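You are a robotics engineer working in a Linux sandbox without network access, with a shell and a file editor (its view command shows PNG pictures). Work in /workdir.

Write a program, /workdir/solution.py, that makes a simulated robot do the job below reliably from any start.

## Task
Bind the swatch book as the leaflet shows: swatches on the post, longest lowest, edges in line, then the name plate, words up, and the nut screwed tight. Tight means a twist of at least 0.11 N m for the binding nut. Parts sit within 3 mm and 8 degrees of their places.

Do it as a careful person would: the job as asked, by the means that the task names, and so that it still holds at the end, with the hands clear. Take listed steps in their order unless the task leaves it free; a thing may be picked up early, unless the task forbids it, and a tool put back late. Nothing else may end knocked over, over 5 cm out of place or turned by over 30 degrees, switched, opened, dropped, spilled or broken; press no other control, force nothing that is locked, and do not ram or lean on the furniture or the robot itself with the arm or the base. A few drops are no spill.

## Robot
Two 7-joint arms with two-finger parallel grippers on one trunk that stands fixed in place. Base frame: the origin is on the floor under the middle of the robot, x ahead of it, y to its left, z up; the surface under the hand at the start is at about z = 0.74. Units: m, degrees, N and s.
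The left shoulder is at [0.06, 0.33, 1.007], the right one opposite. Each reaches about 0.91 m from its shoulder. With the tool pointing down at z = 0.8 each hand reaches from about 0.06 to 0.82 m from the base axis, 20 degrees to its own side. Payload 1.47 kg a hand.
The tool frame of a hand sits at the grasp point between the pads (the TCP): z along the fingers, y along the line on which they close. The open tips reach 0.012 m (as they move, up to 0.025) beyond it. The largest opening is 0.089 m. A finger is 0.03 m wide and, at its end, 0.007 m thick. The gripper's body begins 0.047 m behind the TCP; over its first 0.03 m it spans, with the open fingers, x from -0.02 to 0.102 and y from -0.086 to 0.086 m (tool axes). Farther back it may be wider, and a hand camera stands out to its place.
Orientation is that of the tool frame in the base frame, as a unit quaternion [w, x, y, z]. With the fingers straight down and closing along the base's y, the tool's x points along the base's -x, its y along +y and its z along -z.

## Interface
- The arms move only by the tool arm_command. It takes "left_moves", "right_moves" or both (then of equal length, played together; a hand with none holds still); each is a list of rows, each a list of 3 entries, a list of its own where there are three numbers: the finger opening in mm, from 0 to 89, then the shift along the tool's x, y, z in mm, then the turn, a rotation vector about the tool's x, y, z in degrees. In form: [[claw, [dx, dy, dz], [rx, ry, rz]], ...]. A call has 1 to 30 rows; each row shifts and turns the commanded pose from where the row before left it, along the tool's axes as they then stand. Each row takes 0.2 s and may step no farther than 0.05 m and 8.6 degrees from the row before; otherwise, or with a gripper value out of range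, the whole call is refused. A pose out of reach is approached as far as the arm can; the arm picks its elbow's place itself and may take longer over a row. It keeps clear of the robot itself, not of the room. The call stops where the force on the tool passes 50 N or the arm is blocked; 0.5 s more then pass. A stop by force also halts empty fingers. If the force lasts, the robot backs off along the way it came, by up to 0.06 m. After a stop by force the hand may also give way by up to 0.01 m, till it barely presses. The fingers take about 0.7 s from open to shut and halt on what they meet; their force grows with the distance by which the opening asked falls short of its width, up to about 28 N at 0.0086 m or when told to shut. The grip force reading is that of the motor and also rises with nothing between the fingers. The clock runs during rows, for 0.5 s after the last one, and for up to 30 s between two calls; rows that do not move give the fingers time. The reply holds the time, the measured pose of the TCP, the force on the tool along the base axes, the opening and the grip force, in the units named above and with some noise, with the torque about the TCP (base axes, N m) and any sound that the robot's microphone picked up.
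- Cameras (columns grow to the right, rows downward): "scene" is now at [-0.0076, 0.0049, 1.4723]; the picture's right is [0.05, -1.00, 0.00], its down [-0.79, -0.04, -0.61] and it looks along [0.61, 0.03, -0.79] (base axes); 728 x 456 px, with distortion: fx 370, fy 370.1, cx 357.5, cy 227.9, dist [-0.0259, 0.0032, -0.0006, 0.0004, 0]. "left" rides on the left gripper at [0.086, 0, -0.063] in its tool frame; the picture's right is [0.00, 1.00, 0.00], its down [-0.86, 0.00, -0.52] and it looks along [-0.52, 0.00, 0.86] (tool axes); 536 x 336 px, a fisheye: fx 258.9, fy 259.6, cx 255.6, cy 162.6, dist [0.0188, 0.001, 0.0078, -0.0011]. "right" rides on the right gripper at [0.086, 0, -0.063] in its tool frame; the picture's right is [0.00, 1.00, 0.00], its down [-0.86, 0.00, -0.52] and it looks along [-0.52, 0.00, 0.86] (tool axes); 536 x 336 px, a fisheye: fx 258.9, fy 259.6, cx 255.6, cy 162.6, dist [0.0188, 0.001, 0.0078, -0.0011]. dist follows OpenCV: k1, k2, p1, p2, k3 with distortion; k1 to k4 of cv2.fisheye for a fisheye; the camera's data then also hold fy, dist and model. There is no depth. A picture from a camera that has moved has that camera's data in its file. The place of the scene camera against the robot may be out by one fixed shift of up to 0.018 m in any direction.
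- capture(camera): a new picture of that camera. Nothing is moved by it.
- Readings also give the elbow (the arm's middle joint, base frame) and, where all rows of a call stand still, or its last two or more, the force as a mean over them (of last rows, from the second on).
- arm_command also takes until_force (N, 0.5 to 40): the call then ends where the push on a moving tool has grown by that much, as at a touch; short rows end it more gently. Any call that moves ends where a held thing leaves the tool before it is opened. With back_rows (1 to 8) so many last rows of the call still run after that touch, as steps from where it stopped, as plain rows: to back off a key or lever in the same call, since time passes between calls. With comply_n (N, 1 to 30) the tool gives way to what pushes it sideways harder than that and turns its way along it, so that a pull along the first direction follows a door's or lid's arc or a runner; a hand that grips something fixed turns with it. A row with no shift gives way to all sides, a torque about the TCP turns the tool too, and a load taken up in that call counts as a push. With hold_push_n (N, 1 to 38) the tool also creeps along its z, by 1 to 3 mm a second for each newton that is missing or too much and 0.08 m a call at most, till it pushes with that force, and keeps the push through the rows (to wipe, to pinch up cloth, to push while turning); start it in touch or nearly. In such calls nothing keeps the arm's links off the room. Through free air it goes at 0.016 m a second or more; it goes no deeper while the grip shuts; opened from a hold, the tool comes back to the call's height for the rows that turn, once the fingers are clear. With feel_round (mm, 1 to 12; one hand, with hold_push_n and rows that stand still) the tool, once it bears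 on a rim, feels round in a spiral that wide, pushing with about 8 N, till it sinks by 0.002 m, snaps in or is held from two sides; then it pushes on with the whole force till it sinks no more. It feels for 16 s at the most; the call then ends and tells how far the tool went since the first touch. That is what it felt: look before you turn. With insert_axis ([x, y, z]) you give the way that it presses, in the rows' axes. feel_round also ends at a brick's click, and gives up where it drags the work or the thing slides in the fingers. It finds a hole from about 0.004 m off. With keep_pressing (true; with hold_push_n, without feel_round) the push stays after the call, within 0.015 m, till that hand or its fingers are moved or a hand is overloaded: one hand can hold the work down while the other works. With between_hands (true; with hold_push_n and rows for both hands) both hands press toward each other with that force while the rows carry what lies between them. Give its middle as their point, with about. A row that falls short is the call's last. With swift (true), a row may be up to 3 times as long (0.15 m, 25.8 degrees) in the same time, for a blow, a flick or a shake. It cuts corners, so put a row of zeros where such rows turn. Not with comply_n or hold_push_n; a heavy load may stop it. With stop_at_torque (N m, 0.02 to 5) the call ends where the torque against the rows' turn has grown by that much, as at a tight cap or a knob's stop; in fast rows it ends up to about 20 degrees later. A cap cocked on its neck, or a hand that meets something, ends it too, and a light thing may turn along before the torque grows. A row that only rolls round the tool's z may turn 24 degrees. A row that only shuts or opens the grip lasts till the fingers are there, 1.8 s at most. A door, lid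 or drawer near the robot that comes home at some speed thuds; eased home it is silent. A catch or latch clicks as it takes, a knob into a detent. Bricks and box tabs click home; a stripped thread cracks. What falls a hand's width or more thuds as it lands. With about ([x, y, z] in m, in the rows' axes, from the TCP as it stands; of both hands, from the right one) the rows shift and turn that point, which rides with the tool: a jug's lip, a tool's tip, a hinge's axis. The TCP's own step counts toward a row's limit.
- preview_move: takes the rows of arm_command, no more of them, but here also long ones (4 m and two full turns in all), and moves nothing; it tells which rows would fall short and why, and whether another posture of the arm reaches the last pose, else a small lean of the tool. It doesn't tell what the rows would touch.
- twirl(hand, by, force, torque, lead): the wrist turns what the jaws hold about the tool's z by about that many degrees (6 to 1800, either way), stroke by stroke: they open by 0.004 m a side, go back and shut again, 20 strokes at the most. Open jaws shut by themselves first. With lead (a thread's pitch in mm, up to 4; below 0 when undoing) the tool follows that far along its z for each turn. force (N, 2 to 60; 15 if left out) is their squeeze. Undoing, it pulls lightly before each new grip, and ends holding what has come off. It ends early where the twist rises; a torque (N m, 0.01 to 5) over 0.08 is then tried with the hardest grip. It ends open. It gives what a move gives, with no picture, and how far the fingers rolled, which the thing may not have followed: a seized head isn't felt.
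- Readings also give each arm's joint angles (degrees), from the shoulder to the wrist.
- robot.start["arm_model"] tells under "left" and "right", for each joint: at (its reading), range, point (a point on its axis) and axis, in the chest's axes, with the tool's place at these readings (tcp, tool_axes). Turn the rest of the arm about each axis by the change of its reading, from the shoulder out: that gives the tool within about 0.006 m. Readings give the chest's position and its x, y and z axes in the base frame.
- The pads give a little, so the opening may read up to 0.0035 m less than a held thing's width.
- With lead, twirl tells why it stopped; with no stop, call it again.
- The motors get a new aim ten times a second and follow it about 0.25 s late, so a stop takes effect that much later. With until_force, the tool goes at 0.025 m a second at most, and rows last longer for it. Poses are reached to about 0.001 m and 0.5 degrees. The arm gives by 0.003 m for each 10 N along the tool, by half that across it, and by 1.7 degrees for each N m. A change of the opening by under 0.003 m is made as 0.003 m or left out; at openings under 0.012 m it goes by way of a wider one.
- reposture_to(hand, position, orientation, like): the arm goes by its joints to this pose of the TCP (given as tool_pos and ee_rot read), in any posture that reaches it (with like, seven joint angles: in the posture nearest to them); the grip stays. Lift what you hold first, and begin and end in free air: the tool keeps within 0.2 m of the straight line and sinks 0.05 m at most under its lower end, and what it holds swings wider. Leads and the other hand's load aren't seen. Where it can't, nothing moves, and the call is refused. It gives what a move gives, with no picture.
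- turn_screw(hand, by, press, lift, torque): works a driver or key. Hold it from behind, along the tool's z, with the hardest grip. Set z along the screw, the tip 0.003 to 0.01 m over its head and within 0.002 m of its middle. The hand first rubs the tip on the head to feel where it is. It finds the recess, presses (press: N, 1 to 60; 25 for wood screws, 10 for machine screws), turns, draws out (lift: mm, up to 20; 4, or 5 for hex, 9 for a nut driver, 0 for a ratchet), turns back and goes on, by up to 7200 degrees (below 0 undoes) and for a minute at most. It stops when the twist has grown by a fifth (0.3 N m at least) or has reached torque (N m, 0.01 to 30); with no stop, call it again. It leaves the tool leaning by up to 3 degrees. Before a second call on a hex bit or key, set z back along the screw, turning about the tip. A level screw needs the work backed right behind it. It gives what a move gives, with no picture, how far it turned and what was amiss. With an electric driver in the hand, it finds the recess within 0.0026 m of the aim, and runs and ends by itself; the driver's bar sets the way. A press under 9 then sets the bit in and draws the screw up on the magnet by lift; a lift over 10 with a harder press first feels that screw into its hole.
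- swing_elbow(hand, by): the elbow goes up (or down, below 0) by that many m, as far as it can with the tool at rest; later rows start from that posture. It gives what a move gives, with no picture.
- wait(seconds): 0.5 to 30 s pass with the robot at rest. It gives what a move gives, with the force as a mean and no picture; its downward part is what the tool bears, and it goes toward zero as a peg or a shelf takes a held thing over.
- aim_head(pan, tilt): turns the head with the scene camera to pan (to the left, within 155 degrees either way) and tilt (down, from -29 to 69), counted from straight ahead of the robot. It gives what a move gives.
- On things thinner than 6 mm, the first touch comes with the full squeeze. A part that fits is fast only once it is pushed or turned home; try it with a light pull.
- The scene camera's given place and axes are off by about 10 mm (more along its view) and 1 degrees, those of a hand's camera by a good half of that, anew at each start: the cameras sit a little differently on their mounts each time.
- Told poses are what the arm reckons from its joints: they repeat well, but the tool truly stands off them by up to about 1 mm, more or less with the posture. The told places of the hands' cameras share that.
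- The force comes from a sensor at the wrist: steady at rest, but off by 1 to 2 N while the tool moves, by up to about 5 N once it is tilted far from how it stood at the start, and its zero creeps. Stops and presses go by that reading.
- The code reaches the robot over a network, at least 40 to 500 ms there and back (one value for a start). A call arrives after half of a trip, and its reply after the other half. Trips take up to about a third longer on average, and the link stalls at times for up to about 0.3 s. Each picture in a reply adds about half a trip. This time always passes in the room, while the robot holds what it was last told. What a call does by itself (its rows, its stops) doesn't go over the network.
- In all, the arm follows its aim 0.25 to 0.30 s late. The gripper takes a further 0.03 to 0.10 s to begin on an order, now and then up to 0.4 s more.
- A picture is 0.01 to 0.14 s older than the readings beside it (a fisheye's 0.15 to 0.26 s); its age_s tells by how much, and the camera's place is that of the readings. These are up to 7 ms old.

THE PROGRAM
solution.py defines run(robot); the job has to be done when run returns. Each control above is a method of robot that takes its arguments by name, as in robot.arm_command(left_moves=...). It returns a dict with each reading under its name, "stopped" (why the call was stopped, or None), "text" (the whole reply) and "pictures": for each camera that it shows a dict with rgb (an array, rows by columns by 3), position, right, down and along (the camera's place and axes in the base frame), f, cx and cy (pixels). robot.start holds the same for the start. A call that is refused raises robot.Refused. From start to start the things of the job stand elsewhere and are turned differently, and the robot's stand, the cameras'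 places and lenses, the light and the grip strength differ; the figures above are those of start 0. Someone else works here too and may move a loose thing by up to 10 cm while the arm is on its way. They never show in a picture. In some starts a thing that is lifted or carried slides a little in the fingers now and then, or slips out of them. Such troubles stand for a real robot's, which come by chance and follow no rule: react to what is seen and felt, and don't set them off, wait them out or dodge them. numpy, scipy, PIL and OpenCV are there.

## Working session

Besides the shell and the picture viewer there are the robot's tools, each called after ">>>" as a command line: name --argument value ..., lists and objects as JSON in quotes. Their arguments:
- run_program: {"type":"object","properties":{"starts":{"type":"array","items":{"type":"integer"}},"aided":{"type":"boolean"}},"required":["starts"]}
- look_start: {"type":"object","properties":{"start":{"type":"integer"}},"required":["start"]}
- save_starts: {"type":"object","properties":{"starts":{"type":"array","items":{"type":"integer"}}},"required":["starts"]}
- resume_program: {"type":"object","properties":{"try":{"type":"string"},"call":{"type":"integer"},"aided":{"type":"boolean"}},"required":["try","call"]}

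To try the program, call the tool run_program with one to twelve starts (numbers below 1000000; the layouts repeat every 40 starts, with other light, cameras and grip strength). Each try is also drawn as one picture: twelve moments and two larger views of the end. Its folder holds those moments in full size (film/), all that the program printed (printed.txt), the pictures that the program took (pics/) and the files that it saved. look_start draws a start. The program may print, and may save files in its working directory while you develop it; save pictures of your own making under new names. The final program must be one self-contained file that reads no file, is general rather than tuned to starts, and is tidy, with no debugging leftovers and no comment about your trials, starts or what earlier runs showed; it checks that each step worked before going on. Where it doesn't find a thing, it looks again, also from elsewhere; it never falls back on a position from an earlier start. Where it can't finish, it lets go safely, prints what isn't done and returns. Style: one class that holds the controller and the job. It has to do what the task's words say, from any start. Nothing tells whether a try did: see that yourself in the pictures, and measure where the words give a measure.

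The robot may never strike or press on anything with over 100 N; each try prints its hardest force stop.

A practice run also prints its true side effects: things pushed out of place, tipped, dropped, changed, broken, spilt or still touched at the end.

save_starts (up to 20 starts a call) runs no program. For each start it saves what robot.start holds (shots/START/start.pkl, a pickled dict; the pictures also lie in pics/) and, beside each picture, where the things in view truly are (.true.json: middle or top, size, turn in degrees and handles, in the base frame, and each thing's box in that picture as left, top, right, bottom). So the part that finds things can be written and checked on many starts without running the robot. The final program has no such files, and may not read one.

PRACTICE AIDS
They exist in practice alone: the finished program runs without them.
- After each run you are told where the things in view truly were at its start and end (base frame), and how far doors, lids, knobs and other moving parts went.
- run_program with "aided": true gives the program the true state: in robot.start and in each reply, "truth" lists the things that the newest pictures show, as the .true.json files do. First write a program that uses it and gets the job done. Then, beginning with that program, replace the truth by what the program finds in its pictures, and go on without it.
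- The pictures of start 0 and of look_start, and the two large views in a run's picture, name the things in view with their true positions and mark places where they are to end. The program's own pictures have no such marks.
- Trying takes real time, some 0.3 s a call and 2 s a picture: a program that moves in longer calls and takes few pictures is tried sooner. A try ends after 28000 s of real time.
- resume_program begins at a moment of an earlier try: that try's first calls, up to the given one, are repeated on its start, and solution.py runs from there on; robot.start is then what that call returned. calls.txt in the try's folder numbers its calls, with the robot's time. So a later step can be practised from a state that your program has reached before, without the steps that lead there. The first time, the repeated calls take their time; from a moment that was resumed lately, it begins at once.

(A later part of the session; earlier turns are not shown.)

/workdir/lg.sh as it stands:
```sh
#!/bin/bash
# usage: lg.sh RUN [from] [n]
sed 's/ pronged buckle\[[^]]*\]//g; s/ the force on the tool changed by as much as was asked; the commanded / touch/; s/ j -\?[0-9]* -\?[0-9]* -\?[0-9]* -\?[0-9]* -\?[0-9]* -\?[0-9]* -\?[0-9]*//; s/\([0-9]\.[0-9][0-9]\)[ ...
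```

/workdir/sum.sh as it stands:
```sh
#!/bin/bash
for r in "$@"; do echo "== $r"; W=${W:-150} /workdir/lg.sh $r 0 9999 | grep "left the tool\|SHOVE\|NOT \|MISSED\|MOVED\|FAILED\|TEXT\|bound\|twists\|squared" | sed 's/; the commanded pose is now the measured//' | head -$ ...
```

>>> run_program --starts '[52,55,56,57,59,60,61,62,63,64,66,67]' --aided true

```text
start 52: the program ran to its end; ended at 816 s after 482 calls; force stops 0; side effects: none; picture: runs/033_start52/film.png
truly, at the start (base frame, m): back board middle [0.649, -0.075, 0.762], turned -44.0 degrees; leather swatch middle [0.643, -0.281, 0.758], turned -95.0 degrees; leather swatch middle [0.581, 0.162, 0.758], turned -98.0 degrees; leather swatch middle [0.487, -0.269, 0.758], turned -95.0 degrees; leather swatch middle [0.735, 0.139, 0.758], turned -98.0 degrees; leather swatch middle [0.504, 0.174, 0.758], turned -98.0 degrees; leather swatch middle [0.721, -0.287, 0.758], turned -95.0 degrees; leather swatch middle [0.658, 0.151, 0.758], turned -98.0 degrees; leather swatch middle [0.565, -0.275, 0.758], turned -95.0 degrees; name plate middle [0.471, -0.068, 0.758], turned -121.0 degrees; binding nut middle [0.417, -0.257, 0.746], turned 145.0 degrees; swatch rest middle [0.619, 0.157, 0.748], turned -98.0 degrees; plate block middle [0.471, -0.068, 0.748], turned -121.0 degrees; swatch rest middle [0.604, -0.278, 0.748], turned -95.0 degrees; brown mailer left inner wall middle [0.59, -0.491, 0.741], turned to 0.0 degrees (shut 90.0, open 0.0)
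truly, at the end (base frame, m): back board middle [0.548, -0.038, 0.762], turned -77.0 degrees; leather swatch middle [0.546, -0.029, 0.746], turned -78.0 degrees; leather swatch middle [0.545, -0.023, 0.749], turned -78.0 degrees; leather swatch middle [0.543, -0.017, 0.752], turned -78.0 degrees; leather swatch middle [0.542, -0.01, 0.755], turned -78.0 degrees; leather swatch middle [0.54, -0.004, 0.758], turned -78.0 degrees; leather swatch middle [0.539, 0.002, 0.761], turned -78.0 degrees; leather swatch middle [0.538, 0.009, 0.764], turned -78.0 degrees; leather swatch middle [0.536, 0.015, 0.767], turned -78.0 degrees; name plate middle [0.535, 0.022, 0.771], turned -78.0 degrees; binding nut middle [0.533, 0.03, 0.779], turned -87.0 degrees; brown mailer left front ear middle [0.506, -0.571, 0.741], turned to -0.0 degrees (shut 90.0, open 0.0); brown mailer left inner wall middle [0.59, -0.491, 0.741], turned to 0.0 degrees (shut 90.0, open 0.0); pronged buckle middle [0.61, 0.52, 0.762], turned -2.0 degrees; brown mailer left wall top middle [0.59, -0.525, 0.741], turned to 0.0 degrees (shut 90.0, open 0.0); brown mailer left outer wall middle [0.59, -0.56, 0.741], turned to -0.0 degrees (shut 90.0, open 0.0)
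truly, parts that move: brown mailer left inner wall turns from 90 (shut) to 0 (open) degrees: 0 at the start, 0 to 0 on the way, 0 at the end; brown mailer left wall top turns from 90 (shut) to 0 (open) degrees: 0 at the start, 0 to 0 on the way, 0 at the end; brown mailer left front ear turns from 90 (shut) to 0 (open) degrees: -0 at the start, -0 to -0 on the way, -0 at the end; brown mailer left outer wall turns from 90 (shut) to 0 (open) degrees: -0 at the start, -0 to -0 on the way, -0 at the end
The book is bound; the nut bore a twist of 0.26 N m.

start 55: the program ran to its end; ended at 1318 s after 603 calls; force stops 0; side effects: none; picture: runs/033_start55/film.png
truly, at the start (base frame, m): back board middle [0.657, -0.047, 0.762], turned 128.0 degrees; leather swatch middle [0.655, -0.297, 0.758], turned -101.0 degrees; leather swatch middle [0.559, 0.145, 0.758], turned -93.0 degrees; leather swatch middle [0.503, -0.267, 0.758], turned -101.0 degrees; leather swatch middle [0.715, 0.137, 0.758], turned -93.0 degrees; leather swatch middle [0.481, 0.149, 0.758], turned -93.0 degrees; leather swatch middle [0.732, -0.312, 0.758], turned -101.0 degrees; leather swatch middle [0.637, 0.141, 0.758], turned -93.0 degrees; leather swatch middle [0.579, -0.282, 0.758], turned -101.0 degrees; name plate middle [0.471, -0.048, 0.758], turned -78.0 degrees; binding nut middle [0.412, 0.153, 0.746], turned -137.0 degrees; swatch rest middle [0.598, 0.143, 0.748], turned -93.0 degrees; swatch rest middle [0.617, -0.29, 0.748], turned -101.0 degrees; plate block middle [0.471, -0.048, 0.748], turned -78.0 degrees; pronged buckle middle [0.61, 0.52, 0.762], turned -2.0 degrees; brown mailer left inner wall middle [0.59, -0.491, 0.741], turned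 to 0.0 degrees (shut 90.0, open 0.0)
truly, at the end (base frame, m): back board middle [0.591, -0.054, 0.762], turned 66.0 degrees; leather swatch middle [0.588, -0.062, 0.746], turned 66.0 degrees; leather swatch middle [0.585, -0.068, 0.749], turned 66.0 degrees; leather swatch middle [0.583, -0.074, 0.752], turned 66.0 degrees; leather swatch middle [0.58, -0.08, 0.755], turned 66.0 degrees; leather swatch middle [0.577, -0.086, 0.758], turned 66.0 degrees; leather swatch middle [0.574, -0.092, 0.761], turned 66.0 degrees; leather swatch middle [0.572, -0.098, 0.764], turned 66.0 degrees; leather swatch middle [0.569, -0.104, 0.767], turned 66.0 degrees; name plate middle [0.566, -0.111, 0.771], turned 66.0 degrees; binding nut middle [0.563, -0.118, 0.779], turned -124.0 degrees; brown mailer left front ear middle [0.506, -0.571, 0.741], turned to -0.0 degrees (shut 90.0, open 0.0); brown mailer left inner wall middle [0.59, -0.491, 0.741], turned to 0.0 degrees (shut 90.0, open 0.0); pronged buckle middle [0.61, 0.52, 0.762], turned -2.0 degrees; brown mailer left wall top middle [0.59, -0.525, 0.741], turned to 0.0 degrees (shut 90.0, open 0.0); brown mailer left outer wall middle [0.59, -0.56, 0.741], turned to -0.0 degrees (shut 90.0, open 0.0)
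truly, parts that move: brown mailer left inner wall turns from 90 (shut) to 0 (open) degrees: 0 at the start, 0 to 0 on the way, 0 at the end; brown mailer left wall top turns from 90 (shut) to 0 (open) degrees: 0 at the start, 0 to 0 on the way, 0 at the end; brown mailer left front ear turns from 90 (shut) to 0 (open) degrees: -0 at the start, -0 to -0 on the way, -0 at the end; brown mailer left outer wall turns from 90 (shut) to 0 (open) degrees: -0 at the start, -0 to -0 on the way, -0 at the end; brown mailer front wall turns from 90 (shut) to 0 (open) degrees: 0 at the start, 0 to 0 on the way, 0 at the end
The book is bound; the nut bore a twist of 0.25 N m.

start 56: the program ran to its end; ended at 798 s after 408 calls; force stops 0; side effects: none; picture: runs/033_start56/film.png
truly, at the start (base frame, m): back board middle [0.688, -0.055, 0.762], turned -142.0 degrees; leather swatch middle [0.662, -0.294, 0.758], turned -81.0 degrees; leather swatch middle [0.544, 0.134, 0.758], turned -95.0 degrees; leather swatch middle [0.508, -0.318, 0.758], turned -81.0 degrees; leather swatch middle [0.7, 0.122, 0.758], turned -95.0 degrees; leather swatch middle [0.466, 0.141, 0.758], turned -95.0 degrees; leather swatch middle [0.739, -0.281, 0.758], turned -81.0 degrees; leather swatch middle [0.622, 0.128, 0.758], turned -95.0 degrees; leather swatch middle [0.585, -0.306, 0.758], turned -81.0 degrees; name plate middle [0.506, -0.067, 0.758], turned -113.0 degrees; binding nut middle [0.41, -0.266, 0.746], turned -149.0 degrees; swatch rest middle [0.623, -0.3, 0.748], turned -81.0 degrees; swatch rest middle [0.583, 0.131, 0.748], turned -95.0 degrees; plate block middle [0.506, -0.067, 0.748], turned -113.0 degrees; brown mailer left inner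 wall middle [0.59, -0.491, 0.741], turned to 0.0 degrees (shut 90.0, open 0.0); brown mailer left wall top middle [0.59, -0.525, 0.741], turned to 0.0 degrees (shut 90.0, open 0.0)
truly, at the end (base frame, m): back board middle [0.608, -0.075, 0.762], turned -114.0 degrees; leather swatch middle [0.611, -0.067, 0.746], turned -114.0 degrees; leather swatch middle [0.614, -0.061, 0.749], turned -114.0 degrees; leather swatch middle [0.616, -0.055, 0.752], turned -114.0 degrees; leather swatch middle [0.619, -0.049, 0.755], turned -114.0 degrees; leather swatch middle [0.622, -0.043, 0.758], turned -114.0 degrees; leather swatch middle [0.624, -0.038, 0.761], turned -114.0 degrees; leather swatch middle [0.627, -0.031, 0.764], turned -114.0 degrees; leather swatch middle [0.63, -0.026, 0.767], turned -114.0 degrees; name plate middle [0.633, -0.019, 0.771], turned -114.0 degrees; binding nut middle [0.636, -0.011, 0.779], turned 161.0 degrees; brown mailer left front ear middle [0.506, -0.571, 0.741], turned to -0.0 degrees (shut 90.0, open 0.0); brown mailer left inner wall middle [0.59, -0.491, 0.741], turned to 0.0 degrees (shut 90.0, open 0.0); pronged buckle middle [0.61, 0.52, 0.762], turned -2.0 degrees; brown mailer left wall top middle [0.59, -0.525, 0.741], turned to 0.0 degrees (shut 90.0, open 0.0); brown mailer left outer wall middle [0.59, -0.56, 0.741], turned to -0.0 degrees (shut 90.0, open 0.0)
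truly, parts that move: brown mailer left inner wall turns from 90 (shut) to 0 (open) degrees: 0 at the start, 0 to 0 on the way, 0 at the end; brown mailer left wall top turns from 90 (shut) to 0 (open) degrees: 0 at the start, 0 to 0 on the way, 0 at the end; brown mailer left front ear turns from 90 (shut) to 0 (open) degrees: -0 at the start, -0 to -0 on the way, -0 at the end; brown mailer left outer wall turns from 90 (shut) to 0 (open) degrees: -0 at the start, -0 to -0 on the way, -0 at the end
The book is bound; the nut bore a twist of 0.13 N m.

start 57: the program ran to its end; ended at 822 s after 407 calls; force stops 0; side effects: none; picture: runs/033_start57/film.png
truly, at the start (base frame, m): back board middle [0.605, -0.103, 0.762], turned 22.0 degrees; leather swatch middle [0.602, -0.267, 0.758], turned -91.0 degrees; leather swatch middle [0.507, 0.127, 0.758], turned -86.0 degrees; leather swatch middle [0.446, -0.265, 0.758], turned -91.0 degrees; leather swatch middle [0.663, 0.137, 0.758], turned -86.0 degrees; leather swatch middle [0.43, 0.121, 0.758], turned -86.0 degrees; leather swatch middle [0.68, -0.268, 0.758], turned -91.0 degrees; leather swatch middle [0.585, 0.132, 0.758], turned -86.0 degrees; leather swatch middle [0.524, -0.266, 0.758], turned -91.0 degrees; name plate middle [0.456, -0.027, 0.758], turned -119.0 degrees; binding nut middle [0.472, -0.124, 0.746], turned 52.0 degrees; plate block middle [0.456, -0.027, 0.748], turned -119.0 degrees; swatch rest middle [0.546, 0.129, 0.748], turned -86.0 degrees; swatch rest middle [0.563, -0.267, 0.748], turned -91.0 degrees
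truly, at the end (base frame, m): back board middle [0.571, -0.066, 0.762], turned 61.0 degrees; leather swatch middle [0.566, -0.074, 0.746], turned 61.0 degrees; leather swatch middle [0.563, -0.079, 0.749], turned 60.0 degrees; leather swatch middle [0.56, -0.085, 0.752], turned 61.0 degrees; leather swatch middle [0.557, -0.091, 0.755], turned 61.0 degrees; leather swatch middle [0.554, -0.096, 0.758], turned 61.0 degrees; leather swatch middle [0.55, -0.102, 0.761], turned 61.0 degrees; leather swatch middle [0.547, -0.107, 0.764], turned 60.0 degrees; leather swatch middle [0.544, -0.113, 0.767], turned 60.0 degrees; name plate middle [0.54, -0.119, 0.771], turned 60.0 degrees; binding nut middle [0.537, -0.127, 0.779], turned -4.0 degrees; pronged buckle middle [0.56, 0.52, 0.762], turned -2.0 degrees; brown mailer left inner wall middle [0.54, -0.491, 0.741], turned to 0.0 degrees (shut 90.0, open 0.0); brown mailer left wall top middle [0.54, -0.525, 0.741], turned to 0.0 degrees (shut 90.0, open 0.0); brown mailer left front ear middle [0.456, -0.571, 0.741], turned to -0.0 degrees (shut 90.0, open 0.0); brown mailer left outer wall middle [0.54, -0.56, 0.741], turned to -0.0 degrees (shut 90.0, open 0.0)
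truly, parts that move: brown mailer left inner wall turns from 90 (shut) to 0 (open) degrees: 0 at the start, 0 to 0 on the way, 0 at the end; brown mailer left wall top turns from 90 (shut) to 0 (open) degrees: 0 at the start, 0 to 0 on the way, 0 at the end; brown mailer left front ear turns from 90 (shut) to 0 (open) degrees: -0 at the start, -0 to -0 on the way, -0 at the end; brown mailer left outer wall turns from 90 (shut) to 0 (open) degrees: -0 at the start, -0 to -0 on the way, -0 at the end; brown mailer left back ear turns from 90 (shut) to 0 (open) degrees: 0 at the start, 0 to 0 on the way, 0 at the end
The book is bound; the nut bore a twist of 0.16 N m.

start 59: the program ran to its end; ended at 800 s after 465 calls; force stops 0; side effects: none; picture: runs/033_start59/film.png
truly, at the start (base frame, m): back board middle [0.64, -0.005, 0.762], turned -90.0 degrees; leather swatch middle [0.629, -0.237, 0.758], turned -66.0 degrees; leather swatch middle [0.577, 0.182, 0.758], turned -87.0 degrees; leather swatch middle [0.486, -0.301, 0.758], turned -66.0 degrees; leather swatch middle [0.733, 0.19, 0.758], turned -87.0 degrees; leather swatch middle [0.499, 0.179, 0.758], turned -87.0 degrees; leather swatch middle [0.7, -0.205, 0.758], turned -66.0 degrees; leather swatch middle [0.655, 0.186, 0.758], turned -87.0 degrees; leather swatch middle [0.558, -0.269, 0.758], turned -66.0 degrees; name plate middle [0.478, -0.002, 0.758], turned -70.0 degrees; binding nut middle [0.733, 0.046, 0.746], turned 121.0 degrees; plate block middle [0.478, -0.002, 0.748], turned -70.0 degrees; swatch rest middle [0.593, -0.253, 0.748], turned -66.0 degrees; swatch rest middle [0.616, 0.184, 0.748], turned -87.0 degrees; brown mailer left inner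 wall middle [0.59, -0.441, 0.741], turned to 0.0 degrees (shut 90.0, open 0.0)
truly, at the end (base frame, m): back board middle [0.594, -0.04, 0.762], turned -90.0 degrees; leather swatch middle [0.594, -0.031, 0.746], turned -90.0 degrees; leather swatch middle [0.594, -0.024, 0.749], turned -90.0 degrees; leather swatch middle [0.594, -0.018, 0.752], turned -90.0 degrees; leather swatch middle [0.594, -0.012, 0.755], turned -90.0 degrees; leather swatch middle [0.594, -0.005, 0.758], turned -90.0 degrees; leather swatch middle [0.594, 0.001, 0.761], turned -90.0 degrees; leather swatch middle [0.594, 0.008, 0.764], turned -90.0 degrees; leather swatch middle [0.594, 0.015, 0.767], turned -90.0 degrees; name plate middle [0.594, 0.022, 0.771], turned -90.0 degrees; binding nut middle [0.595, 0.03, 0.779], turned 94.0 degrees; brown mailer left front ear middle [0.506, -0.521, 0.741], turned to -0.0 degrees (shut 90.0, open 0.0); brown mailer left wall top middle [0.59, -0.475, 0.741], turned to 0.0 degrees (shut 90.0, open 0.0); brown mailer left inner wall middle [0.59, -0.441, 0.741], turned to 0.0 degrees (shut 90.0, open 0.0); brown mailer left outer wall middle [0.59, -0.51, 0.741], turned to -0.0 degrees (shut 90.0, open 0.0); pronged buckle middle [0.61, 0.57, 0.762], turned -2.0 degrees
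truly, parts that move: brown mailer left inner wall turns from 90 (shut) to 0 (open) degrees: 0 at the start, 0 to 0 on the way, 0 at the end; brown mailer left front ear turns from 90 (shut) to 0 (open) degrees: -0 at the start, -0 to -0 on the way, -0 at the end; brown mailer left wall top turns from 90 (shut) to 0 (open) degrees: 0 at the start, 0 to 0 on the way, 0 at the end; brown mailer left outer wall turns from 90 (shut) to 0 (open) degrees: -0 at the start, -0 to -0 on the way, -0 at the end; brown mailer front wall turns from 90 (shut) to 0 (open) degrees: 0 at the start, 0 to 0 on the way, 0 at the end
The book is bound; the nut bore a twist of 0.16 N m.

start 60: the program ran to its end; ended at 789 s after 387 calls; force stops 0; side effects: none; picture: runs/033_start60/film.png
truly, at the start (base frame, m): back board middle [0.571, 0.038, 0.762], turned -100.0 degrees; leather swatch middle [0.608, -0.153, 0.758], turned -88.0 degrees; leather swatch middle [0.54, 0.25, 0.758], turned -95.0 degrees; leather swatch middle [0.452, -0.158, 0.758], turned -88.0 degrees; leather swatch middle [0.695, 0.237, 0.758], turned -95.0 degrees; leather swatch middle [0.462, 0.257, 0.758], turned -95.0 degrees; leather swatch middle [0.686, -0.15, 0.758], turned -88.0 degrees; leather swatch middle [0.617, 0.244, 0.758], turned -95.0 degrees; leather swatch middle [0.53, -0.155, 0.758], turned -88.0 degrees; name plate middle [0.475, 0.056, 0.758], turned -101.0 degrees; binding nut middle [0.405, 0.036, 0.746], turned -113.0 degrees; plate block middle [0.475, 0.056, 0.748], turned -101.0 degrees; swatch rest middle [0.579, 0.247, 0.748], turned -95.0 degrees; swatch rest middle [0.569, -0.154, 0.748], turned -88.0 degrees; brown mailer left inner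 wall middle [0.54, -0.391, 0.741], turned to 0.0 degrees (shut 90.0, open 0.0); brown mailer left wall top middle [0.54, -0.425, 0.741], turned to 0.0 degrees (shut 90.0, open 0.0)
truly, at the end (base frame, m): back board middle [0.573, 0.039, 0.762], turned -100.0 degrees; leather swatch middle [0.575, 0.048, 0.746], turned -101.0 degrees; leather swatch middle [0.575, 0.054, 0.749], turned -100.0 degrees; leather swatch middle [0.576, 0.061, 0.752], turned -100.0 degrees; leather swatch middle [0.578, 0.067, 0.755], turned -100.0 degrees; leather swatch middle [0.579, 0.074, 0.758], turned -100.0 degrees; leather swatch middle [0.58, 0.08, 0.761], turned -100.0 degrees; leather swatch middle [0.581, 0.087, 0.764], turned -100.0 degrees; leather swatch middle [0.582, 0.093, 0.767], turned -100.0 degrees; name plate middle [0.583, 0.1, 0.771], turned -100.0 degrees; binding nut middle [0.585, 0.108, 0.779], turned -114.0 degrees; brown mailer left front ear middle [0.456, -0.471, 0.741], turned to -0.0 degrees (shut 90.0, open 0.0); brown mailer left outer wall middle [0.54, -0.46, 0.741], turned to -0.0 degrees (shut 90.0, open 0.0); brown mailer left wall top middle [0.54, -0.425, 0.741], turned to 0.0 degrees (shut 90.0, open 0.0); brown mailer left inner wall middle [0.54, -0.391, 0.741], turned to 0.0 degrees (shut 90.0, open 0.0); brown mailer front wall middle [0.455, -0.58, 0.741], turned to 0.0 degrees (shut 90.0, open 0.0)
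truly, parts that move: brown mailer left inner wall turns from 90 (shut) to 0 (open) degrees: 0 at the start, 0 to 0 on the way, 0 at the end; brown mailer left wall top turns from 90 (shut) to 0 (open) degrees: 0 at the start, 0 to 0 on the way, 0 at the end; brown mailer left front ear turns from 90 (shut) to 0 (open) degrees: -0 at the start, -0 to -0 on the way, -0 at the end; brown mailer left outer wall turns from 90 (shut) to 0 (open) degrees: -0 at the start, -0 to -0 on the way, -0 at the end; brown mailer front wall turns from 90 (shut) to 0 (open) degrees: 0 at the start, 0 to 0 on the way, 0 at the end
The book is bound; the nut bore a twist of 0.13 N m.

start 61: the program ran to its end; ended at 964 s after 468 calls; force stops 0; side effects: none; picture: runs/033_start61/film.png
truly, at the start (base frame, m): back board middle [0.606, 0.077, 0.762], turned -11.0 degrees; leather swatch middle [0.605, -0.189, 0.758], turned -80.0 degrees; leather swatch middle [0.52, 0.24, 0.758], turned -95.0 degrees; leather swatch middle [0.451, -0.216, 0.758], turned -80.0 degrees; leather swatch middle [0.675, 0.225, 0.758], turned -95.0 degrees; leather swatch middle [0.442, 0.247, 0.758], turned -95.0 degrees; leather swatch middle [0.682, -0.176, 0.758], turned -80.0 degrees; leather swatch middle [0.597, 0.233, 0.758], turned -95.0 degrees; leather swatch middle [0.528, -0.202, 0.758], turned -80.0 degrees; name plate middle [0.43, -0.028, 0.758], turned -85.0 degrees; binding nut middle [0.54, -0.009, 0.746], turned 155.0 degrees; swatch rest middle [0.559, 0.236, 0.748], turned -95.0 degrees; plate block middle [0.43, -0.028, 0.748], turned -85.0 degrees; swatch rest middle [0.567, -0.196, 0.748], turned -80.0 degrees; brown mailer left inner wall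 middle [0.54, -0.391, 0.741], turned to 0.0 degrees (shut 90.0, open 0.0); brown mailer left wall top middle [0.54, -0.425, 0.741], turned to 0.0 degrees (shut 90.0, open 0.0)
truly, at the end (base frame, m): back board middle [0.513, 0.066, 0.762], turned -14.0 degrees; leather swatch middle [0.504, 0.068, 0.746], turned -14.0 degrees; leather swatch middle [0.497, 0.069, 0.749], turned -14.0 degrees; leather swatch middle [0.491, 0.071, 0.752], turned -14.0 degrees; leather swatch middle [0.485, 0.072, 0.755], turned -14.0 degrees; leather swatch middle [0.478, 0.074, 0.758], turned -14.0 degrees; leather swatch middle [0.472, 0.076, 0.761], turned -14.0 degrees; leather swatch middle [0.466, 0.077, 0.764], turned -14.0 degrees; leather swatch middle [0.46, 0.079, 0.767], turned -14.0 degrees; name plate middle [0.453, 0.08, 0.771], turned -14.0 degrees; binding nut middle [0.445, 0.083, 0.779], turned -157.0 degrees; brown mailer left front ear middle [0.456, -0.471, 0.741], turned to -0.0 degrees (shut 90.0, open 0.0); brown mailer left outer wall middle [0.54, -0.46, 0.741], turned to -0.0 degrees (shut 90.0, open 0.0); brown mailer left wall top middle [0.54, -0.425, 0.741], turned to 0.0 degrees (shut 90.0, open 0.0); brown mailer left inner wall middle [0.54, -0.391, 0.741], turned to 0.0 degrees (shut 90.0, open 0.0); brown mailer front wall middle [0.455, -0.58, 0.741], turned to 0.0 degrees (shut 90.0, open 0.0)
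truly, parts that move: brown mailer left inner wall turns from 90 (shut) to 0 (open) degrees: 0 at the start, 0 to 0 on the way, 0 at the end; brown mailer left wall top turns from 90 (shut) to 0 (open) degrees: 0 at the start, 0 to 0 on the way, 0 at the end; brown mailer left front ear turns from 90 (shut) to 0 (open) degrees: -0 at the start, -0 to -0 on the way, -0 at the end; brown mailer left outer wall turns from 90 (shut) to 0 (open) degrees: -0 at the start, -0 to -0 on the way, -0 at the end; brown mailer front wall turns from 90 (shut) to 0 (open) degrees: 0 at the start, 0 to 0 on the way, 0 at the end
The book is bound; the nut bore a twist of 0.31 N m.

start 62: the program ran to its end; ended at 808 s after 461 calls; force stops 0; side effects: none; picture: runs/033_start62/film.png
truly, at the start (base frame, m): back board middle [0.648, -0.097, 0.762], turned -87.0 degrees; leather swatch middle [0.662, -0.296, 0.758], turned -85.0 degrees; leather swatch middle [0.542, 0.142, 0.758], turned -92.0 degrees; leather swatch middle [0.507, -0.31, 0.758], turned -85.0 degrees; leather swatch middle [0.698, 0.138, 0.758], turned -92.0 degrees; leather swatch middle [0.464, 0.145, 0.758], turned -92.0 degrees; leather swatch middle [0.74, -0.289, 0.758], turned -85.0 degrees; leather swatch middle [0.62, 0.14, 0.758], turned -92.0 degrees; leather swatch middle [0.585, -0.303, 0.758], turned -85.0 degrees; name plate middle [0.566, -0.007, 0.758], turned -87.0 degrees; binding nut middle [0.748, 0.009, 0.746], turned 2.0 degrees; swatch rest middle [0.581, 0.141, 0.748], turned -92.0 degrees; plate block middle [0.566, -0.007, 0.748], turned -87.0 degrees; swatch rest middle [0.623, -0.299, 0.748], turned -85.0 degrees; brown mailer left inner wall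 middle [0.59, -0.491, 0.741], turned to 0.0 degrees (shut 90.0, open 0.0); brown mailer left wall top middle [0.59, -0.525, 0.741], turned to 0.0 degrees (shut 90.0, open 0.0)
truly, at the end (base frame, m): back board middle [0.554, -0.096, 0.762], turned -6.0 degrees; leather swatch middle [0.545, -0.095, 0.746], turned -6.0 degrees; leather swatch middle [0.538, -0.095, 0.749], turned -6.0 degrees; leather swatch middle [0.532, -0.094, 0.752], turned -6.0 degrees; leather swatch middle [0.526, -0.093, 0.755], turned -6.0 degrees; leather swatch middle [0.519, -0.093, 0.758], turned -6.0 degrees; leather swatch middle [0.512, -0.092, 0.761], turned -6.0 degrees; leather swatch middle [0.506, -0.091, 0.764], turned -6.0 degrees; leather swatch middle [0.499, -0.09, 0.767], turned -6.0 degrees; name plate middle [0.492, -0.09, 0.771], turned -6.0 degrees; binding nut middle [0.484, -0.088, 0.779], turned 53.0 degrees; brown mailer left front ear middle [0.506, -0.571, 0.741], turned to -0.0 degrees (shut 90.0, open 0.0); brown mailer left inner wall middle [0.59, -0.491, 0.741], turned to 0.0 degrees (shut 90.0, open 0.0); pronged buckle middle [0.61, 0.52, 0.762], turned -2.0 degrees; brown mailer left wall top middle [0.59, -0.525, 0.741], turned to 0.0 degrees (shut 90.0, open 0.0); brown mailer left outer wall middle [0.59, -0.56, 0.741], turned to -0.0 degrees (shut 90.0, open 0.0)
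truly, parts that move: brown mailer left inner wall turns from 90 (shut) to 0 (open) degrees: 0 at the start, 0 to 0 on the way, 0 at the end; brown mailer left wall top turns from 90 (shut) to 0 (open) degrees: 0 at the start, 0 to 0 on the way, 0 at the end; brown mailer left front ear turns from 90 (shut) to 0 (open) degrees: -0 at the start, -0 to -0 on the way, -0 at the end; brown mailer left outer wall turns from 90 (shut) to 0 (open) degrees: -0 at the start, -0 to -0 on the way, -0 at the end
The book is bound; the nut bore a twist of 0.15 N m.

start 63: the program ran to its end; ended at 828 s after 460 calls; force stops 0; side effects: none; picture: runs/033_start63/film.png
truly, at the start (base frame, m): back board middle [0.566, -0.163, 0.762], turned 0.0 degrees; leather swatch middle [0.637, -0.321, 0.758], turned -84.0 degrees; leather swatch middle [0.579, 0.089, 0.758], turned -82.0 degrees; leather swatch middle [0.482, -0.339, 0.758], turned -84.0 degrees; leather swatch middle [0.734, 0.11, 0.758], turned -82.0 degrees; leather swatch middle [0.502, 0.078, 0.758], turned -82.0 degrees; leather swatch middle [0.714, -0.313, 0.758], turned -84.0 degrees; leather swatch middle [0.657, 0.1, 0.758], turned -82.0 degrees; leather swatch middle [0.559, -0.33, 0.758], turned -84.0 degrees; name plate middle [0.585, -0.051, 0.758], turned -92.0 degrees; binding nut middle [0.423, -0.071, 0.746], turned -174.0 degrees; swatch rest middle [0.618, 0.094, 0.748], turned -82.0 degrees; plate block middle [0.585, -0.051, 0.748], turned -92.0 degrees; swatch rest middle [0.598, -0.326, 0.748], turned -84.0 degrees; pronged buckle middle [0.61, 0.47, 0.762], turned -2.0 degrees
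truly, at the end (base frame, m): back board middle [0.544, -0.125, 0.762], turned -11.0 degrees; leather swatch middle [0.535, -0.124, 0.746], turned -11.0 degrees; leather swatch middle [0.528, -0.123, 0.749], turned -11.0 degrees; leather swatch middle [0.522, -0.121, 0.752], turned -11.0 degrees; leather swatch middle [0.516, -0.12, 0.755], turned -11.0 degrees; leather swatch middle [0.509, -0.119, 0.758], turned -11.0 degrees; leather swatch middle [0.503, -0.118, 0.761], turned -12.0 degrees; leather swatch middle [0.497, -0.116, 0.764], turned -11.0 degrees; leather swatch middle [0.49, -0.115, 0.767], turned -11.0 degrees; name plate middle [0.483, -0.114, 0.771], turned -11.0 degrees; binding nut middle [0.475, -0.112, 0.779], turned -144.0 degrees; pronged buckle middle [0.61, 0.47, 0.762], turned -2.0 degrees; pronged buckle middle [0.61, 0.53, 0.762], turned 2.0 degrees; brown mailer left inner wall middle [0.59, -0.541, 0.741], turned to 0.0 degrees (shut 90.0, open 0.0); brown mailer left front ear middle [0.506, -0.621, 0.741], turned to -0.0 degrees (shut 90.0, open 0.0); brown mailer left wall top middle [0.59, -0.575, 0.741], turned to 0.0 degrees (shut 90.0, open 0.0)
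truly, parts that move: brown mailer left inner wall turns from 90 (shut) to 0 (open) degrees: 0 at the start, 0 to 0 on the way, 0 at the end; brown mailer left front ear turns from 90 (shut) to 0 (open) degrees: -0 at the start, -0 to -0 on the way, -0 at the end; brown mailer left wall top turns from 90 (shut) to 0 (open) degrees: 0 at the start, 0 to 0 on the way, 0 at the end; brown mailer left outer wall turns from 90 (shut) to 0 (open) degrees: -0 at the start, -0 to -0 on the way, -0 at the end
The book is bound; the nut bore a twist of 0.15 N m.

start 64: the program ran to its end; ended at 730 s after 420 calls; force stops 0; side effects: none; picture: runs/033_start64/film.png
truly, at the start (base frame, m): back board middle [0.546, 0.015, 0.762], turned -18.0 degrees; leather swatch middle [0.522, -0.164, 0.758], turned -93.0 degrees; leather swatch middle [0.426, 0.266, 0.758], turned -89.0 degrees; leather swatch middle [0.367, -0.155, 0.758], turned -93.0 degrees; leather swatch middle [0.582, 0.269, 0.758], turned -89.0 degrees; leather swatch middle [0.348, 0.264, 0.758], turned -89.0 degrees; leather swatch middle [0.6, -0.168, 0.758], turned -93.0 degrees; leather swatch middle [0.504, 0.267, 0.758], turned -89.0 degrees; leather swatch middle [0.444, -0.16, 0.758], turned -93.0 degrees; name plate middle [0.387, 0.033, 0.758], turned -74.0 degrees; binding nut middle [0.642, 0.102, 0.746], turned 98.0 degrees; swatch rest middle [0.483, -0.162, 0.748], turned -93.0 degrees; swatch rest middle [0.465, 0.267, 0.748], turned -89.0 degrees; plate block middle [0.387, 0.033, 0.748], turned -74.0 degrees; brown mailer left inner wall middle [0.49, -0.391, 0.741], turned to 0.0 degrees (shut 90.0, open 0.0); brown mailer left wall top middle [0.49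, -0.425, 0.741], turned to 0.0 degrees (shut 90.0, open 0.0)
truly, at the end (base frame, m): back board middle [0.547, 0.017, 0.762], turned -19.0 degrees; leather swatch middle [0.538, 0.02, 0.746], turned -19.0 degrees; leather swatch middle [0.532, 0.022, 0.749], turned -19.0 degrees; leather swatch middle [0.526, 0.024, 0.752], turned -19.0 degrees; leather swatch middle [0.519, 0.027, 0.755], turned -19.0 degrees; leather swatch middle [0.513, 0.029, 0.758], turned -19.0 degrees; leather swatch middle [0.507, 0.031, 0.761], turned -19.0 degrees; leather swatch middle [0.501, 0.033, 0.764], turned -19.0 degrees; leather swatch middle [0.495, 0.035, 0.767], turned -19.0 degrees; name plate middle [0.489, 0.037, 0.771], turned -19.0 degrees; binding nut middle [0.48, 0.04, 0.779], turned 95.0 degrees; brown mailer left outer wall middle [0.49, -0.46, 0.741], turned to -0.0 degrees (shut 90.0, open 0.0); brown mailer left front ear middle [0.406, -0.471, 0.741], turned to -0.0 degrees (shut 90.0, open 0.0); brown mailer left wall top middle [0.49, -0.425, 0.741], turned to 0.0 degrees (shut 90.0, open 0.0); brown mailer left inner wall middle [0.49, -0.391, 0.741], turned to 0.0 degrees (shut 90.0, open 0.0); brown mailer left back ear middle [0.574, -0.471, 0.741], turned to 0.0 degrees (shut 90.0, open 0.0)
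truly, parts that move: brown mailer left inner wall turns from 90 (shut) to 0 (open) degrees: 0 at the start, 0 to 0 on the way, 0 at the end; brown mailer left wall top turns from 90 (shut) to 0 (open) degrees: 0 at the start, 0 to 0 on the way, 0 at the end; brown mailer left outer wall turns from 90 (shut) to 0 (open) degrees: -0 at the start, -0 to -0 on the way, -0 at the end; brown mailer left front ear turns from 90 (shut) to 0 (open) degrees: -0 at the start, -0 to -0 on the way, -0 at the end; brown mailer left back ear turns from 90 (shut) to 0 (open) degrees: 0 at the start, 0 to 0 on the way, 0 at the end
The book is bound; the nut bore a twist of 0.26 N m.

start 66: the program ran to its end; ended at 785 s after 455 calls; force stops 0; side effects: none; picture: runs/033_start66/film.png
truly, at the start (base frame, m): back board middle [0.609, 0.102, 0.762], turned -78.0 degrees; leather swatch middle [0.629, -0.144, 0.758], turned -96.0 degrees; leather swatch middle [0.556, 0.312, 0.758], turned -90.0 degrees; leather swatch middle [0.474, -0.127, 0.758], turned -96.0 degrees; leather swatch middle [0.712, 0.312, 0.758], turned -90.0 degrees; leather swatch middle [0.478, 0.312, 0.758], turned -90.0 degrees; leather swatch middle [0.707, -0.153, 0.758], turned -96.0 degrees; leather swatch middle [0.634, 0.312, 0.758], turned -90.0 degrees; leather swatch middle [0.552, -0.135, 0.758], turned -96.0 degrees; name plate middle [0.498, 0.013, 0.758], turned -77.0 degrees; binding nut middle [0.452, 0.132, 0.746], turned -30.0 degrees; plate block middle [0.498, 0.013, 0.748], turned -77.0 degrees; swatch rest middle [0.59, -0.14, 0.748], turned -96.0 degrees; swatch rest middle [0.595, 0.312, 0.748], turned -90.0 degrees; brown mailer left inner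 wall middle [0.59, -0.341, 0.741], turned to 0.0 degrees (shut 90.0, open 0.0); brown mailer left wall top middle [0.59, -0.375, 0.741], turned to 0.0 degrees (shut 90.0, open 0.0)
truly, at the end (base frame, m): back board middle [0.584, 0.055, 0.762], turned -69.0 degrees; leather swatch middle [0.581, 0.064, 0.746], turned -68.0 degrees; leather swatch middle [0.579, 0.07, 0.749], turned -68.0 degrees; leather swatch middle [0.576, 0.076, 0.752], turned -68.0 degrees; leather swatch middle [0.574, 0.082, 0.755], turned -68.0 degrees; leather swatch middle [0.571, 0.088, 0.758], turned -68.0 degrees; leather swatch middle [0.569, 0.094, 0.761], turned -68.0 degrees; leather swatch middle [0.566, 0.1, 0.764], turned -68.0 degrees; leather swatch middle [0.564, 0.106, 0.767], turned -68.0 degrees; name plate middle [0.561, 0.112, 0.771], turned -68.0 degrees; binding nut middle [0.559, 0.121, 0.779], turned -50.0 degrees; brown mailer left front ear middle [0.506, -0.421, 0.741], turned to -0.0 degrees (shut 90.0, open 0.0); brown mailer front wall middle [0.505, -0.53, 0.741], turned to 0.0 degrees (shut 90.0, open 0.0); brown mailer left outer wall middle [0.59, -0.41, 0.741], turned to -0.0 degrees (shut 90.0, open 0.0); brown mailer middle [0.59, -0.53, 0.741], turned -90.0 degrees; brown mailer left wall top middle [0.59, -0.375, 0.741], turned to 0.0 degrees (shut 90.0, open 0.0)
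truly, parts that move: brown mailer left inner wall turns from 90 (shut) to 0 (open) degrees: 0 at the start, 0 to 0 on the way, 0 at the end; brown mailer left wall top turns from 90 (shut) to 0 (open) degrees: 0 at the start, 0 to 0 on the way, 0 at the end; brown mailer left front ear turns from 90 (shut) to 0 (open) degrees: -0 at the start, -0 to -0 on the way, -0 at the end; brown mailer front wall turns from 90 (shut) to 0 (open) degrees: 0 at the start, 0 to 0 on the way, 0 at the end; brown mailer left outer wall turns from 90 (shut) to 0 (open) degrees: -0 at the start, -0 to -0 on the way, -0 at the end; brown mailer left back ear turns from 90 (shut) to 0 (open) degrees: 0 at the start, 0 to 0 on the way, 0 at the end
The book is bound; the nut bore a twist of 0.17 N m.

start 67: the program ran to its end; ended at 817 s after 420 calls; force stops 0; side effects: none; picture: runs/033_start67/film.png
truly, at the start (base frame, m): back board middle [0.668, -0.029, 0.762], turned 14.0 degrees; leather swatch middle [0.616, -0.219, 0.758], turned -86.0 degrees; leather swatch middle [0.585, 0.132, 0.758], turned -86.0 degrees; leather swatch middle [0.46, -0.228, 0.758], turned -86.0 degrees; leather swatch middle [0.74, 0.143, 0.758], turned -86.0 degrees; leather swatch middle [0.507, 0.127, 0.758], turned -86.0 degrees; leather swatch middle [0.693, -0.214, 0.758], turned -86.0 degrees; leather swatch middle [0.663, 0.137, 0.758], turned -86.0 degrees; leather swatch middle [0.538, -0.223, 0.758], turned -86.0 degrees; name plate middle [0.469, -0.023, 0.758], turned -68.0 degrees; binding nut middle [0.533, -0.048, 0.746], turned 81.0 degrees; swatch rest middle [0.577, -0.221, 0.748], turned -86.0 degrees; swatch rest middle [0.624, 0.135, 0.748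], turned -86.0 degrees; plate block middle [0.469, -0.023, 0.748], turned -68.0 degrees; brown mailer left inner wall middle [0.59, -0.491, 0.741], turned to 0.0 degrees (shut 90.0, open 0.0); brown mailer left wall top middle [0.59, -0.525, 0.741], turned to 0.0 degrees (shut 90.0, open 0.0)
truly, at the end (base frame, m): back board middle [0.657, -0.01, 0.762], turned 6.0 degrees; leather swatch middle [0.648, -0.011, 0.746], turned 6.0 degrees; leather swatch middle [0.642, -0.012, 0.749], turned 6.0 degrees; leather swatch middle [0.635, -0.012, 0.752], turned 6.0 degrees; leather swatch middle [0.629, -0.013, 0.755], turned 6.0 degrees; leather swatch middle [0.622, -0.014, 0.758], turned 6.0 degrees; leather swatch middle [0.615, -0.014, 0.761], turned 6.0 degrees; leather swatch middle [0.609, -0.015, 0.764], turned 6.0 degrees; leather swatch middle [0.603, -0.016, 0.767], turned 6.0 degrees; name plate middle [0.596, -0.016, 0.771], turned 6.0 degrees; binding nut middle [0.587, -0.017, 0.779], turned 70.0 degrees; brown mailer left front ear middle [0.506, -0.571, 0.741], turned to -0.0 degrees (shut 90.0, open 0.0); brown mailer left inner wall middle [0.59, -0.491, 0.741], turned to 0.0 degrees (shut 90.0, open 0.0); pronged buckle middle [0.61, 0.52, 0.762], turned -2.0 degrees; brown mailer left wall top middle [0.59, -0.525, 0.741], turned to 0.0 degrees (shut 90.0, open 0.0); brown mailer left outer wall middle [0.59, -0.56, 0.741], turned to -0.0 degrees (shut 90.0, open 0.0)
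truly, parts that move: brown mailer left inner wall turns from 90 (shut) to 0 (open) degrees: 0 at the start, 0 to 0 on the way, 0 at the end; brown mailer left wall top turns from 90 (shut) to 0 (open) degrees: 0 at the start, 0 to 0 on the way, 0 at the end; brown mailer left front ear turns from 90 (shut) to 0 (open) degrees: -0 at the start, -0 to -0 on the way, -0 at the end; brown mailer left outer wall turns from 90 (shut) to 0 (open) degrees: -0 at the start, -0 to -0 on the way, -0 at the end
The book is bound; the nut bore a twist of 0.27 N m.
```

```bash
cd /workdir; for r in runs/033_*; do r=${r#runs/}; N=30 ./sum.sh $r | awk '{printf "%s | ", $0} END {print ""}' | sed 's/ the held thing left the tool  F [^p]*p/ SLIP/g; s/squared 0.049[0-9]* /sq/g; s/  */ /g' | cut -c1-900; done
```

```text
== 033_start52 | 511 THREAD FAILED name plate 0.05 | 651 sq[ 0.07 -0.25 0.6 ] [0.5, -0.1, 1.7] | 808 bound 0.26 -0.0 [] | 
== 033_start55 | 205 THREAD FAILED black swatch 0.0498 | 254 THREAD FAILED black swatch 0.0498 | 303 THREAD FAILED black swatch 0.0498 | 353 THREAD FAILED black swatch 0.0498 | 401 THREAD FAILED black swatch 0.0498 | 444 stop right is_holding SLIP [0.6625, -0.2631, 0.823] | 444 PICK MISSED black swatch 0.0429 | 485 stop right <genexpr> SLIP [0.6018, -0.0622, 0.8218] | 486 THREAD FAILED black swatch 0.0441 | 488 NOT ON POST black swatch | 526 THREAD FAILED black swatch 0.0498 | 574 THREAD FAILED black swatch 0.0498 | 637 stop right lower SLIP [0.5752, -0.0921, 0.7746] | 1126 sq[ 0.42 -0.41 1.3 ] [0.9, 1.0, 2.3] | 1310 bound 0.25 -0.0003 [] | 
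== 033_start56 | 614 sq[ 0.01 -0.12 1. ] [-0.2, 0.7, 3.0] | 780 twists [ 0. 0. 0.09 0.14 0.13 0.07 0.03 -0.05 0.12 0.12 0.09 0.03 0.11 0.11 0.12 0.02] | 789 bound 0.13 -0.0002 [] | 
== 033_start57 | 636 sq[-0.33 0.64 0.4 ] [1.2, -0.4, 0.5] | 800 twists [0. 0. 0.14 0.11 0.16 0.13 0.07 0.01 0.18] | 811 bound 0.16 0.0001 [] | 
== 033_start59 | 218 stop left <genexpr> SLIP [0.587, 0.0309, 0.8212] | 218 THREAD FAILED brown swatch 0.0429 | 221 NOT ON POST brown swatch | 636 sq[ 0.49 -0.55 0.9 ] [0.2, 0.3, -0.8] | 782 twists [ 0. 0. -0.02 0.03 0.17 0.14 0.11 0.15 0.03 0.12 0.16] | 791 bound 0.16 -0.0005 [] | 
== 033_start60 | 589 sq[-0.04 0.05 1.4 ] [0.7, -0.3, 1.3] | 770 twists [ 0. 0. -0.03 0. 0.12 0.08 0.1 0.13 0.07 -0.08 0.13 0.12 0.08 0.03 0.1 0.1 ] | 780 bound 0.13 0.0003 [] | 
== 033_start61 | 169 THREAD FAILED black swatch 0.0496 | 185 BOOK NOT FOUND | 736 sq[ 0.27 -0.83 0.7 ] [0.0, 0.9, 0.4] | 949 bound 0.31 0.0004 [] | 
== 033_start62 | 625 sq[-0.21 0.16 1. ] [0.2, 0.3, -0.2] | 788 twists [0. 0. 0.09 0.14 0.15 0.08 0.02 0.14 0.06 0.09 0.08 0.1 0.17 0.13 0.09 0.06] | 796 bound 0.15 0.0006 [] | 
== 033_start63 | 514 stop right settle SLIP [0.4895, -0.1192, 0.8159] | 514 THREAD FAILED name plate 0.0436 | 517 NOT ON POST name plate | 642 sq[ 0.12 -0.65 0.8 ] [-0.2, 1.2, 2.7] | 805 twists [ 0. 0. 0.08 0.06 0.12 0.11 0.07 0.05 -0.07 0.2 0.15 0.06 0. 0.15 0.08 0.11] | 814 bound 0.15 0.0006 [] | 
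== 033_start64 | 537 sq[0.05 0.52 0.3 ] [0.1, -0.2, 0.5] | 716 bound 0.26 0.0002 [] | 
== 033_start66 | 288 stop left is_holding SLIP [0.7124, 0.3294, 0.8234] | 288 PICK MISSED blue swatch 0.0437 | 481 stop right rise SLIP [0.5003, 0.0078, 0.8232] | 481 PICK MISSED name plate 0.0425 | 614 sq[0.14 0.02 0.4 ] [0.8, 0.4, 2.3] | 766 twists [0. 0. 0.12 0.09 0.08 0.13 0.21 0.12 0.05 0.12 0.17] | 776 bound 0.17 0.0003 [] | 
== 033_start67 | 148 stop right <genexpr> SLIP [0.6258, -0.006, 0.7678] | 626 sq[0.04 0.54 1.4 ] [0.1, -0.2, 2.2] | 803 bound 0.27 0.0008 [] | 
```

```bash
cd /workdir && ./lg.sh 033_start55 180 14; ./lg.sh 033_start55 0 999 | grep -A3 "thread " | grep -v "look\|^--" | head -40;  ./lg.sh 033_start61 150 24; ./lg.sh 033_start52 495 10
```

```text
186 look 14 right run/add/pick
186 seen black swatch [0.1  0.32 0.47] 0.0847 [1.   1.   1.   0.76 1.  ] True
193 at pick [ 0.04 -0.29 -0.75] [-25.   0.] 0 bites [6. 6.]
194 gripped black swatch 0.0498 16.2 [25.11  0.19 16.48] [0.3, 0.8, 0.5] height 0.06
205 look 15 right run/add/thread s154[608, -4, 806, 69, 1]
205 held [-0.87  0.06  0.26] [1.   1.   0.   1.   0.95]
205 post [-0.15  0.3 ] 10.54 0.7854 [95.9  69.02 24.44]
205 THREAD FAILED black swatch 0.0498
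217 stop right lower  touch F [0.3, 1.0, 0.8] p [0.662, -0.2612, 0.7756]
226 look 16 right add/inspect/look_at s154[655, -297, 758, -101, 0]
226 seen back board [-0.23  0.01 -0.01] -0.0798 [0.9  0.76 1.   0.99 0.  ] True
226 grasp black swatch right at [-25.   0.] 0 bites [6. 6.] slant 0 tilt 0 True
235 look 17 right run/add/pick
235 seen black swatch [ 0.33 -0.   -0.23] -0.0697 [1.   1.   1.   0.67 0.91] True
205 held [-0.87  0.06  0.26] [1.   1.   0.   1.   0.95]
205 post [-0.15  0.3 ] 10.54 0.7854 [95.9  69.02 24.44]
205 THREAD FAILED black swatch 0.0498
254 held [0.05 0.06 0.02] [1. 1. 0. 1. 1.]
254 post [0.15 0.6 ] 10.98 0.7899 [96.   70.   25.73]
254 THREAD FAILED black swatch 0.0498
303 held [-1.21 -0.66  0.33] [1.  0.8 0.  0.2 1. ]
303 SLID? 0.8 1.0 [24.    0.24 16.38] [-0.57 -2.92 -0.04]
303 post [0.3 0. ] 11.66 0.7689 [90.31 66.81 23.21]
353 held [-1.14  0.33  0.34] [1.  0.8 0.  0.4 1. ]
353 SLID? 0.84 1.0 [24.62  0.19 15.6 ] [ 0.26 -0.73 -0.05]
353 post [-0.15 -0.45] 11.36 0.8088 [99.35 72.22 25.22]
401 held [-0.01 -0.66  0.11] [1. 1. 0. 1. 1.]
401 post [0.45 1.2 ] 10.73 0.8049 [97.5  71.94 25.64]
401 THREAD FAILED black swatch 0.0498
526 held [ 0.05 -0.19 -0.12] [1.   1.   0.   1.   0.95]
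526 post [0.3  0.45] 10.60 0.786 [93.01 69.21 23.88]
526 THREAD FAILED black swatch 0.0498
574 held [-0.15 -0.82 -0.13] [1. 1. 0. 1. 1.]
574 post [0.  0.9] 10.16 0.7628 [91.12 66.69 23.6 ]
574 THREAD FAILED black swatch 0.0498
624 held [-0.5  -0.92  0.18] [1. 1. 0. 1. 1.]
624 post [0.45 0.75] 13.29 0.7939 [95.94 70.89 23.59]
627 hover [ 0.15 -0.23  3.95]
676 held [-0.63 -0.24 -0.45] [0.99 1.   0.   0.83 0.96]
676 post [-0.15  1.2 ] 97.08 0.9558 [229.61 179.06  74.05]
684 hover [-0.06  0.01  6.11]
729 held [ 0.18 -0.56  0.25] [0.39 1.   1.   1.   0.9 ]
729 SLID? 0.83 0.86 [25.17  0.37 16.9 ] [0.13 0.22 0.04]
729 post [ 0.3  -0.75] 16.75 0.8006 [100.33  73.34  26.34]
785 held [ 0.39 -1.1   0.13] [0.92 1.   1.   1.   1.  ]
785 post [-0.6  1.2] 80.57 0.9756 [206.12 157.74  65.53]
788 hover [-0.07 -0.18  5.81]
831 held [ 0.15 -0.02 -0.13] [0.95 1.   0.82 0.8  1.  ]
831 post [0.  0.6] 87.41 0.9765 [209.09 163.28  67.11]
840 hover [-0.2  -0.13  5.91]
889 held [ 0.35 -0.74  0.  ] [0.21 1.   1.   1.   1.  ]
889 SLID? 0.84 0.85 [24.57  0.19 16.97] [-0.29  0.4  -0.01]
889 post [-0.3 -0.3] 22.49 0.8352 [109.78  80.25  31.56]
939 held [ 0.11 -0.36 -0.03] [1.   1.   0.98 1.   1.  ]
153 look 12 right run/add/pick back board[514, 64, 762, -12, 0]
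153 seen black swatch [0.05 0.16 1.38] 0.1919 [1. 1. 1. 1. 1.] True
160 at pick [-0.25 -0.57  0.13] [-25.   0.] 0 bites [6. 6.]
162 gripped black swatch 0.0496 16.5 [25.44  0.27 17.44] [0.1, -0.3, 0.3] height 0.06
169 look 13 right run/add/thread s154[656, 68, 804, -11, 1]
169 held [-0.18 -0.26  0.05] [0.93 0.71 0.   1.   0.9 ]
169 post [-9. -9.] 0.0 0.118 [125.    97.25  77.96]
169 THREAD FAILED black swatch 0.0496
179 stop right lower  touch F [0.2, -0.1, 0.1] p [0.5999, -0.1531, 0.7789]
185 look 14 right add/inspect/look_at s154[606, -189, 758, -80, 0]
185 seen back board [ 2.97 -3.5  -0.  ] 0.058 [0.04 0.11 0.02 0.01 0.  ] False
185 BOOK NOT FOUND
193 look 15 left inspect/locate/look_at
198 look 16 left locate/confirm/look_at
204 look 17 left locate/confirm/look_at
204 confirm back board [514.24  64.35 745.95] 168.2579 2.0859 [1.   1.   0.98 1.  ] [0.83 1.   1.   0.92] [np.True_, np.True_] True
214 look 18 right add/inspect/look_at
214 seen back board [-1.35 -0.72  0.21] 0.0535 [1.   0.99 1.   1.   0.  ] True
214 margin 0.0066 0.0202 20 [0.47 0.06 0.  ]
214 grasp black swatch right at [-25.   0.] 0 bites [6. 6.] slant 0 tilt 0 True
220 look 19 right run/add/pick
220 seen black swatch [-0.35 -0.51  0.57] -0.0966 [1. 1. 1. 1. 1.] True
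227 at pick [ 0.06  0.19 -0.27] [-25.   0.] 0 bites [6. 6.]
228 gripped black swatch 0.0496 16.4 [24.59 -0.14 16.6 ] [0.3, 0.0, -0.3] height 0.06
499 hover [ 0.34 -0.17  7.39]
501 stop right lower  touch F [0.2, -0.1, 0.5] p [0.5404, 0.0113, 0.8047]
501 through -1.1879 [0.54 0.13 5.19] [0.2, -0.1, 0.5]
504 look 44 right run/add/thread
504 held [-0.05 -0.   -0.13] [1.   0.   0.14 0.25 1.  ]
504 SLID? 0.65 0.73 [12.51  0.64 19.31] [-0.95  0.16 -0.03]
504 post [0.   0.15] 68.63 0.8566 [162.6  134.56  62.86]
509 hover [ 0.39 -0.17  6.45]
511 stop right lower  touch F [-0.1, 0.0, -0.2] p [0.54, 0.0121, 0.8043]
511 through -0.5722 [0.32 0.66 4.57] [-0.1, 0.0, -0.2]
```

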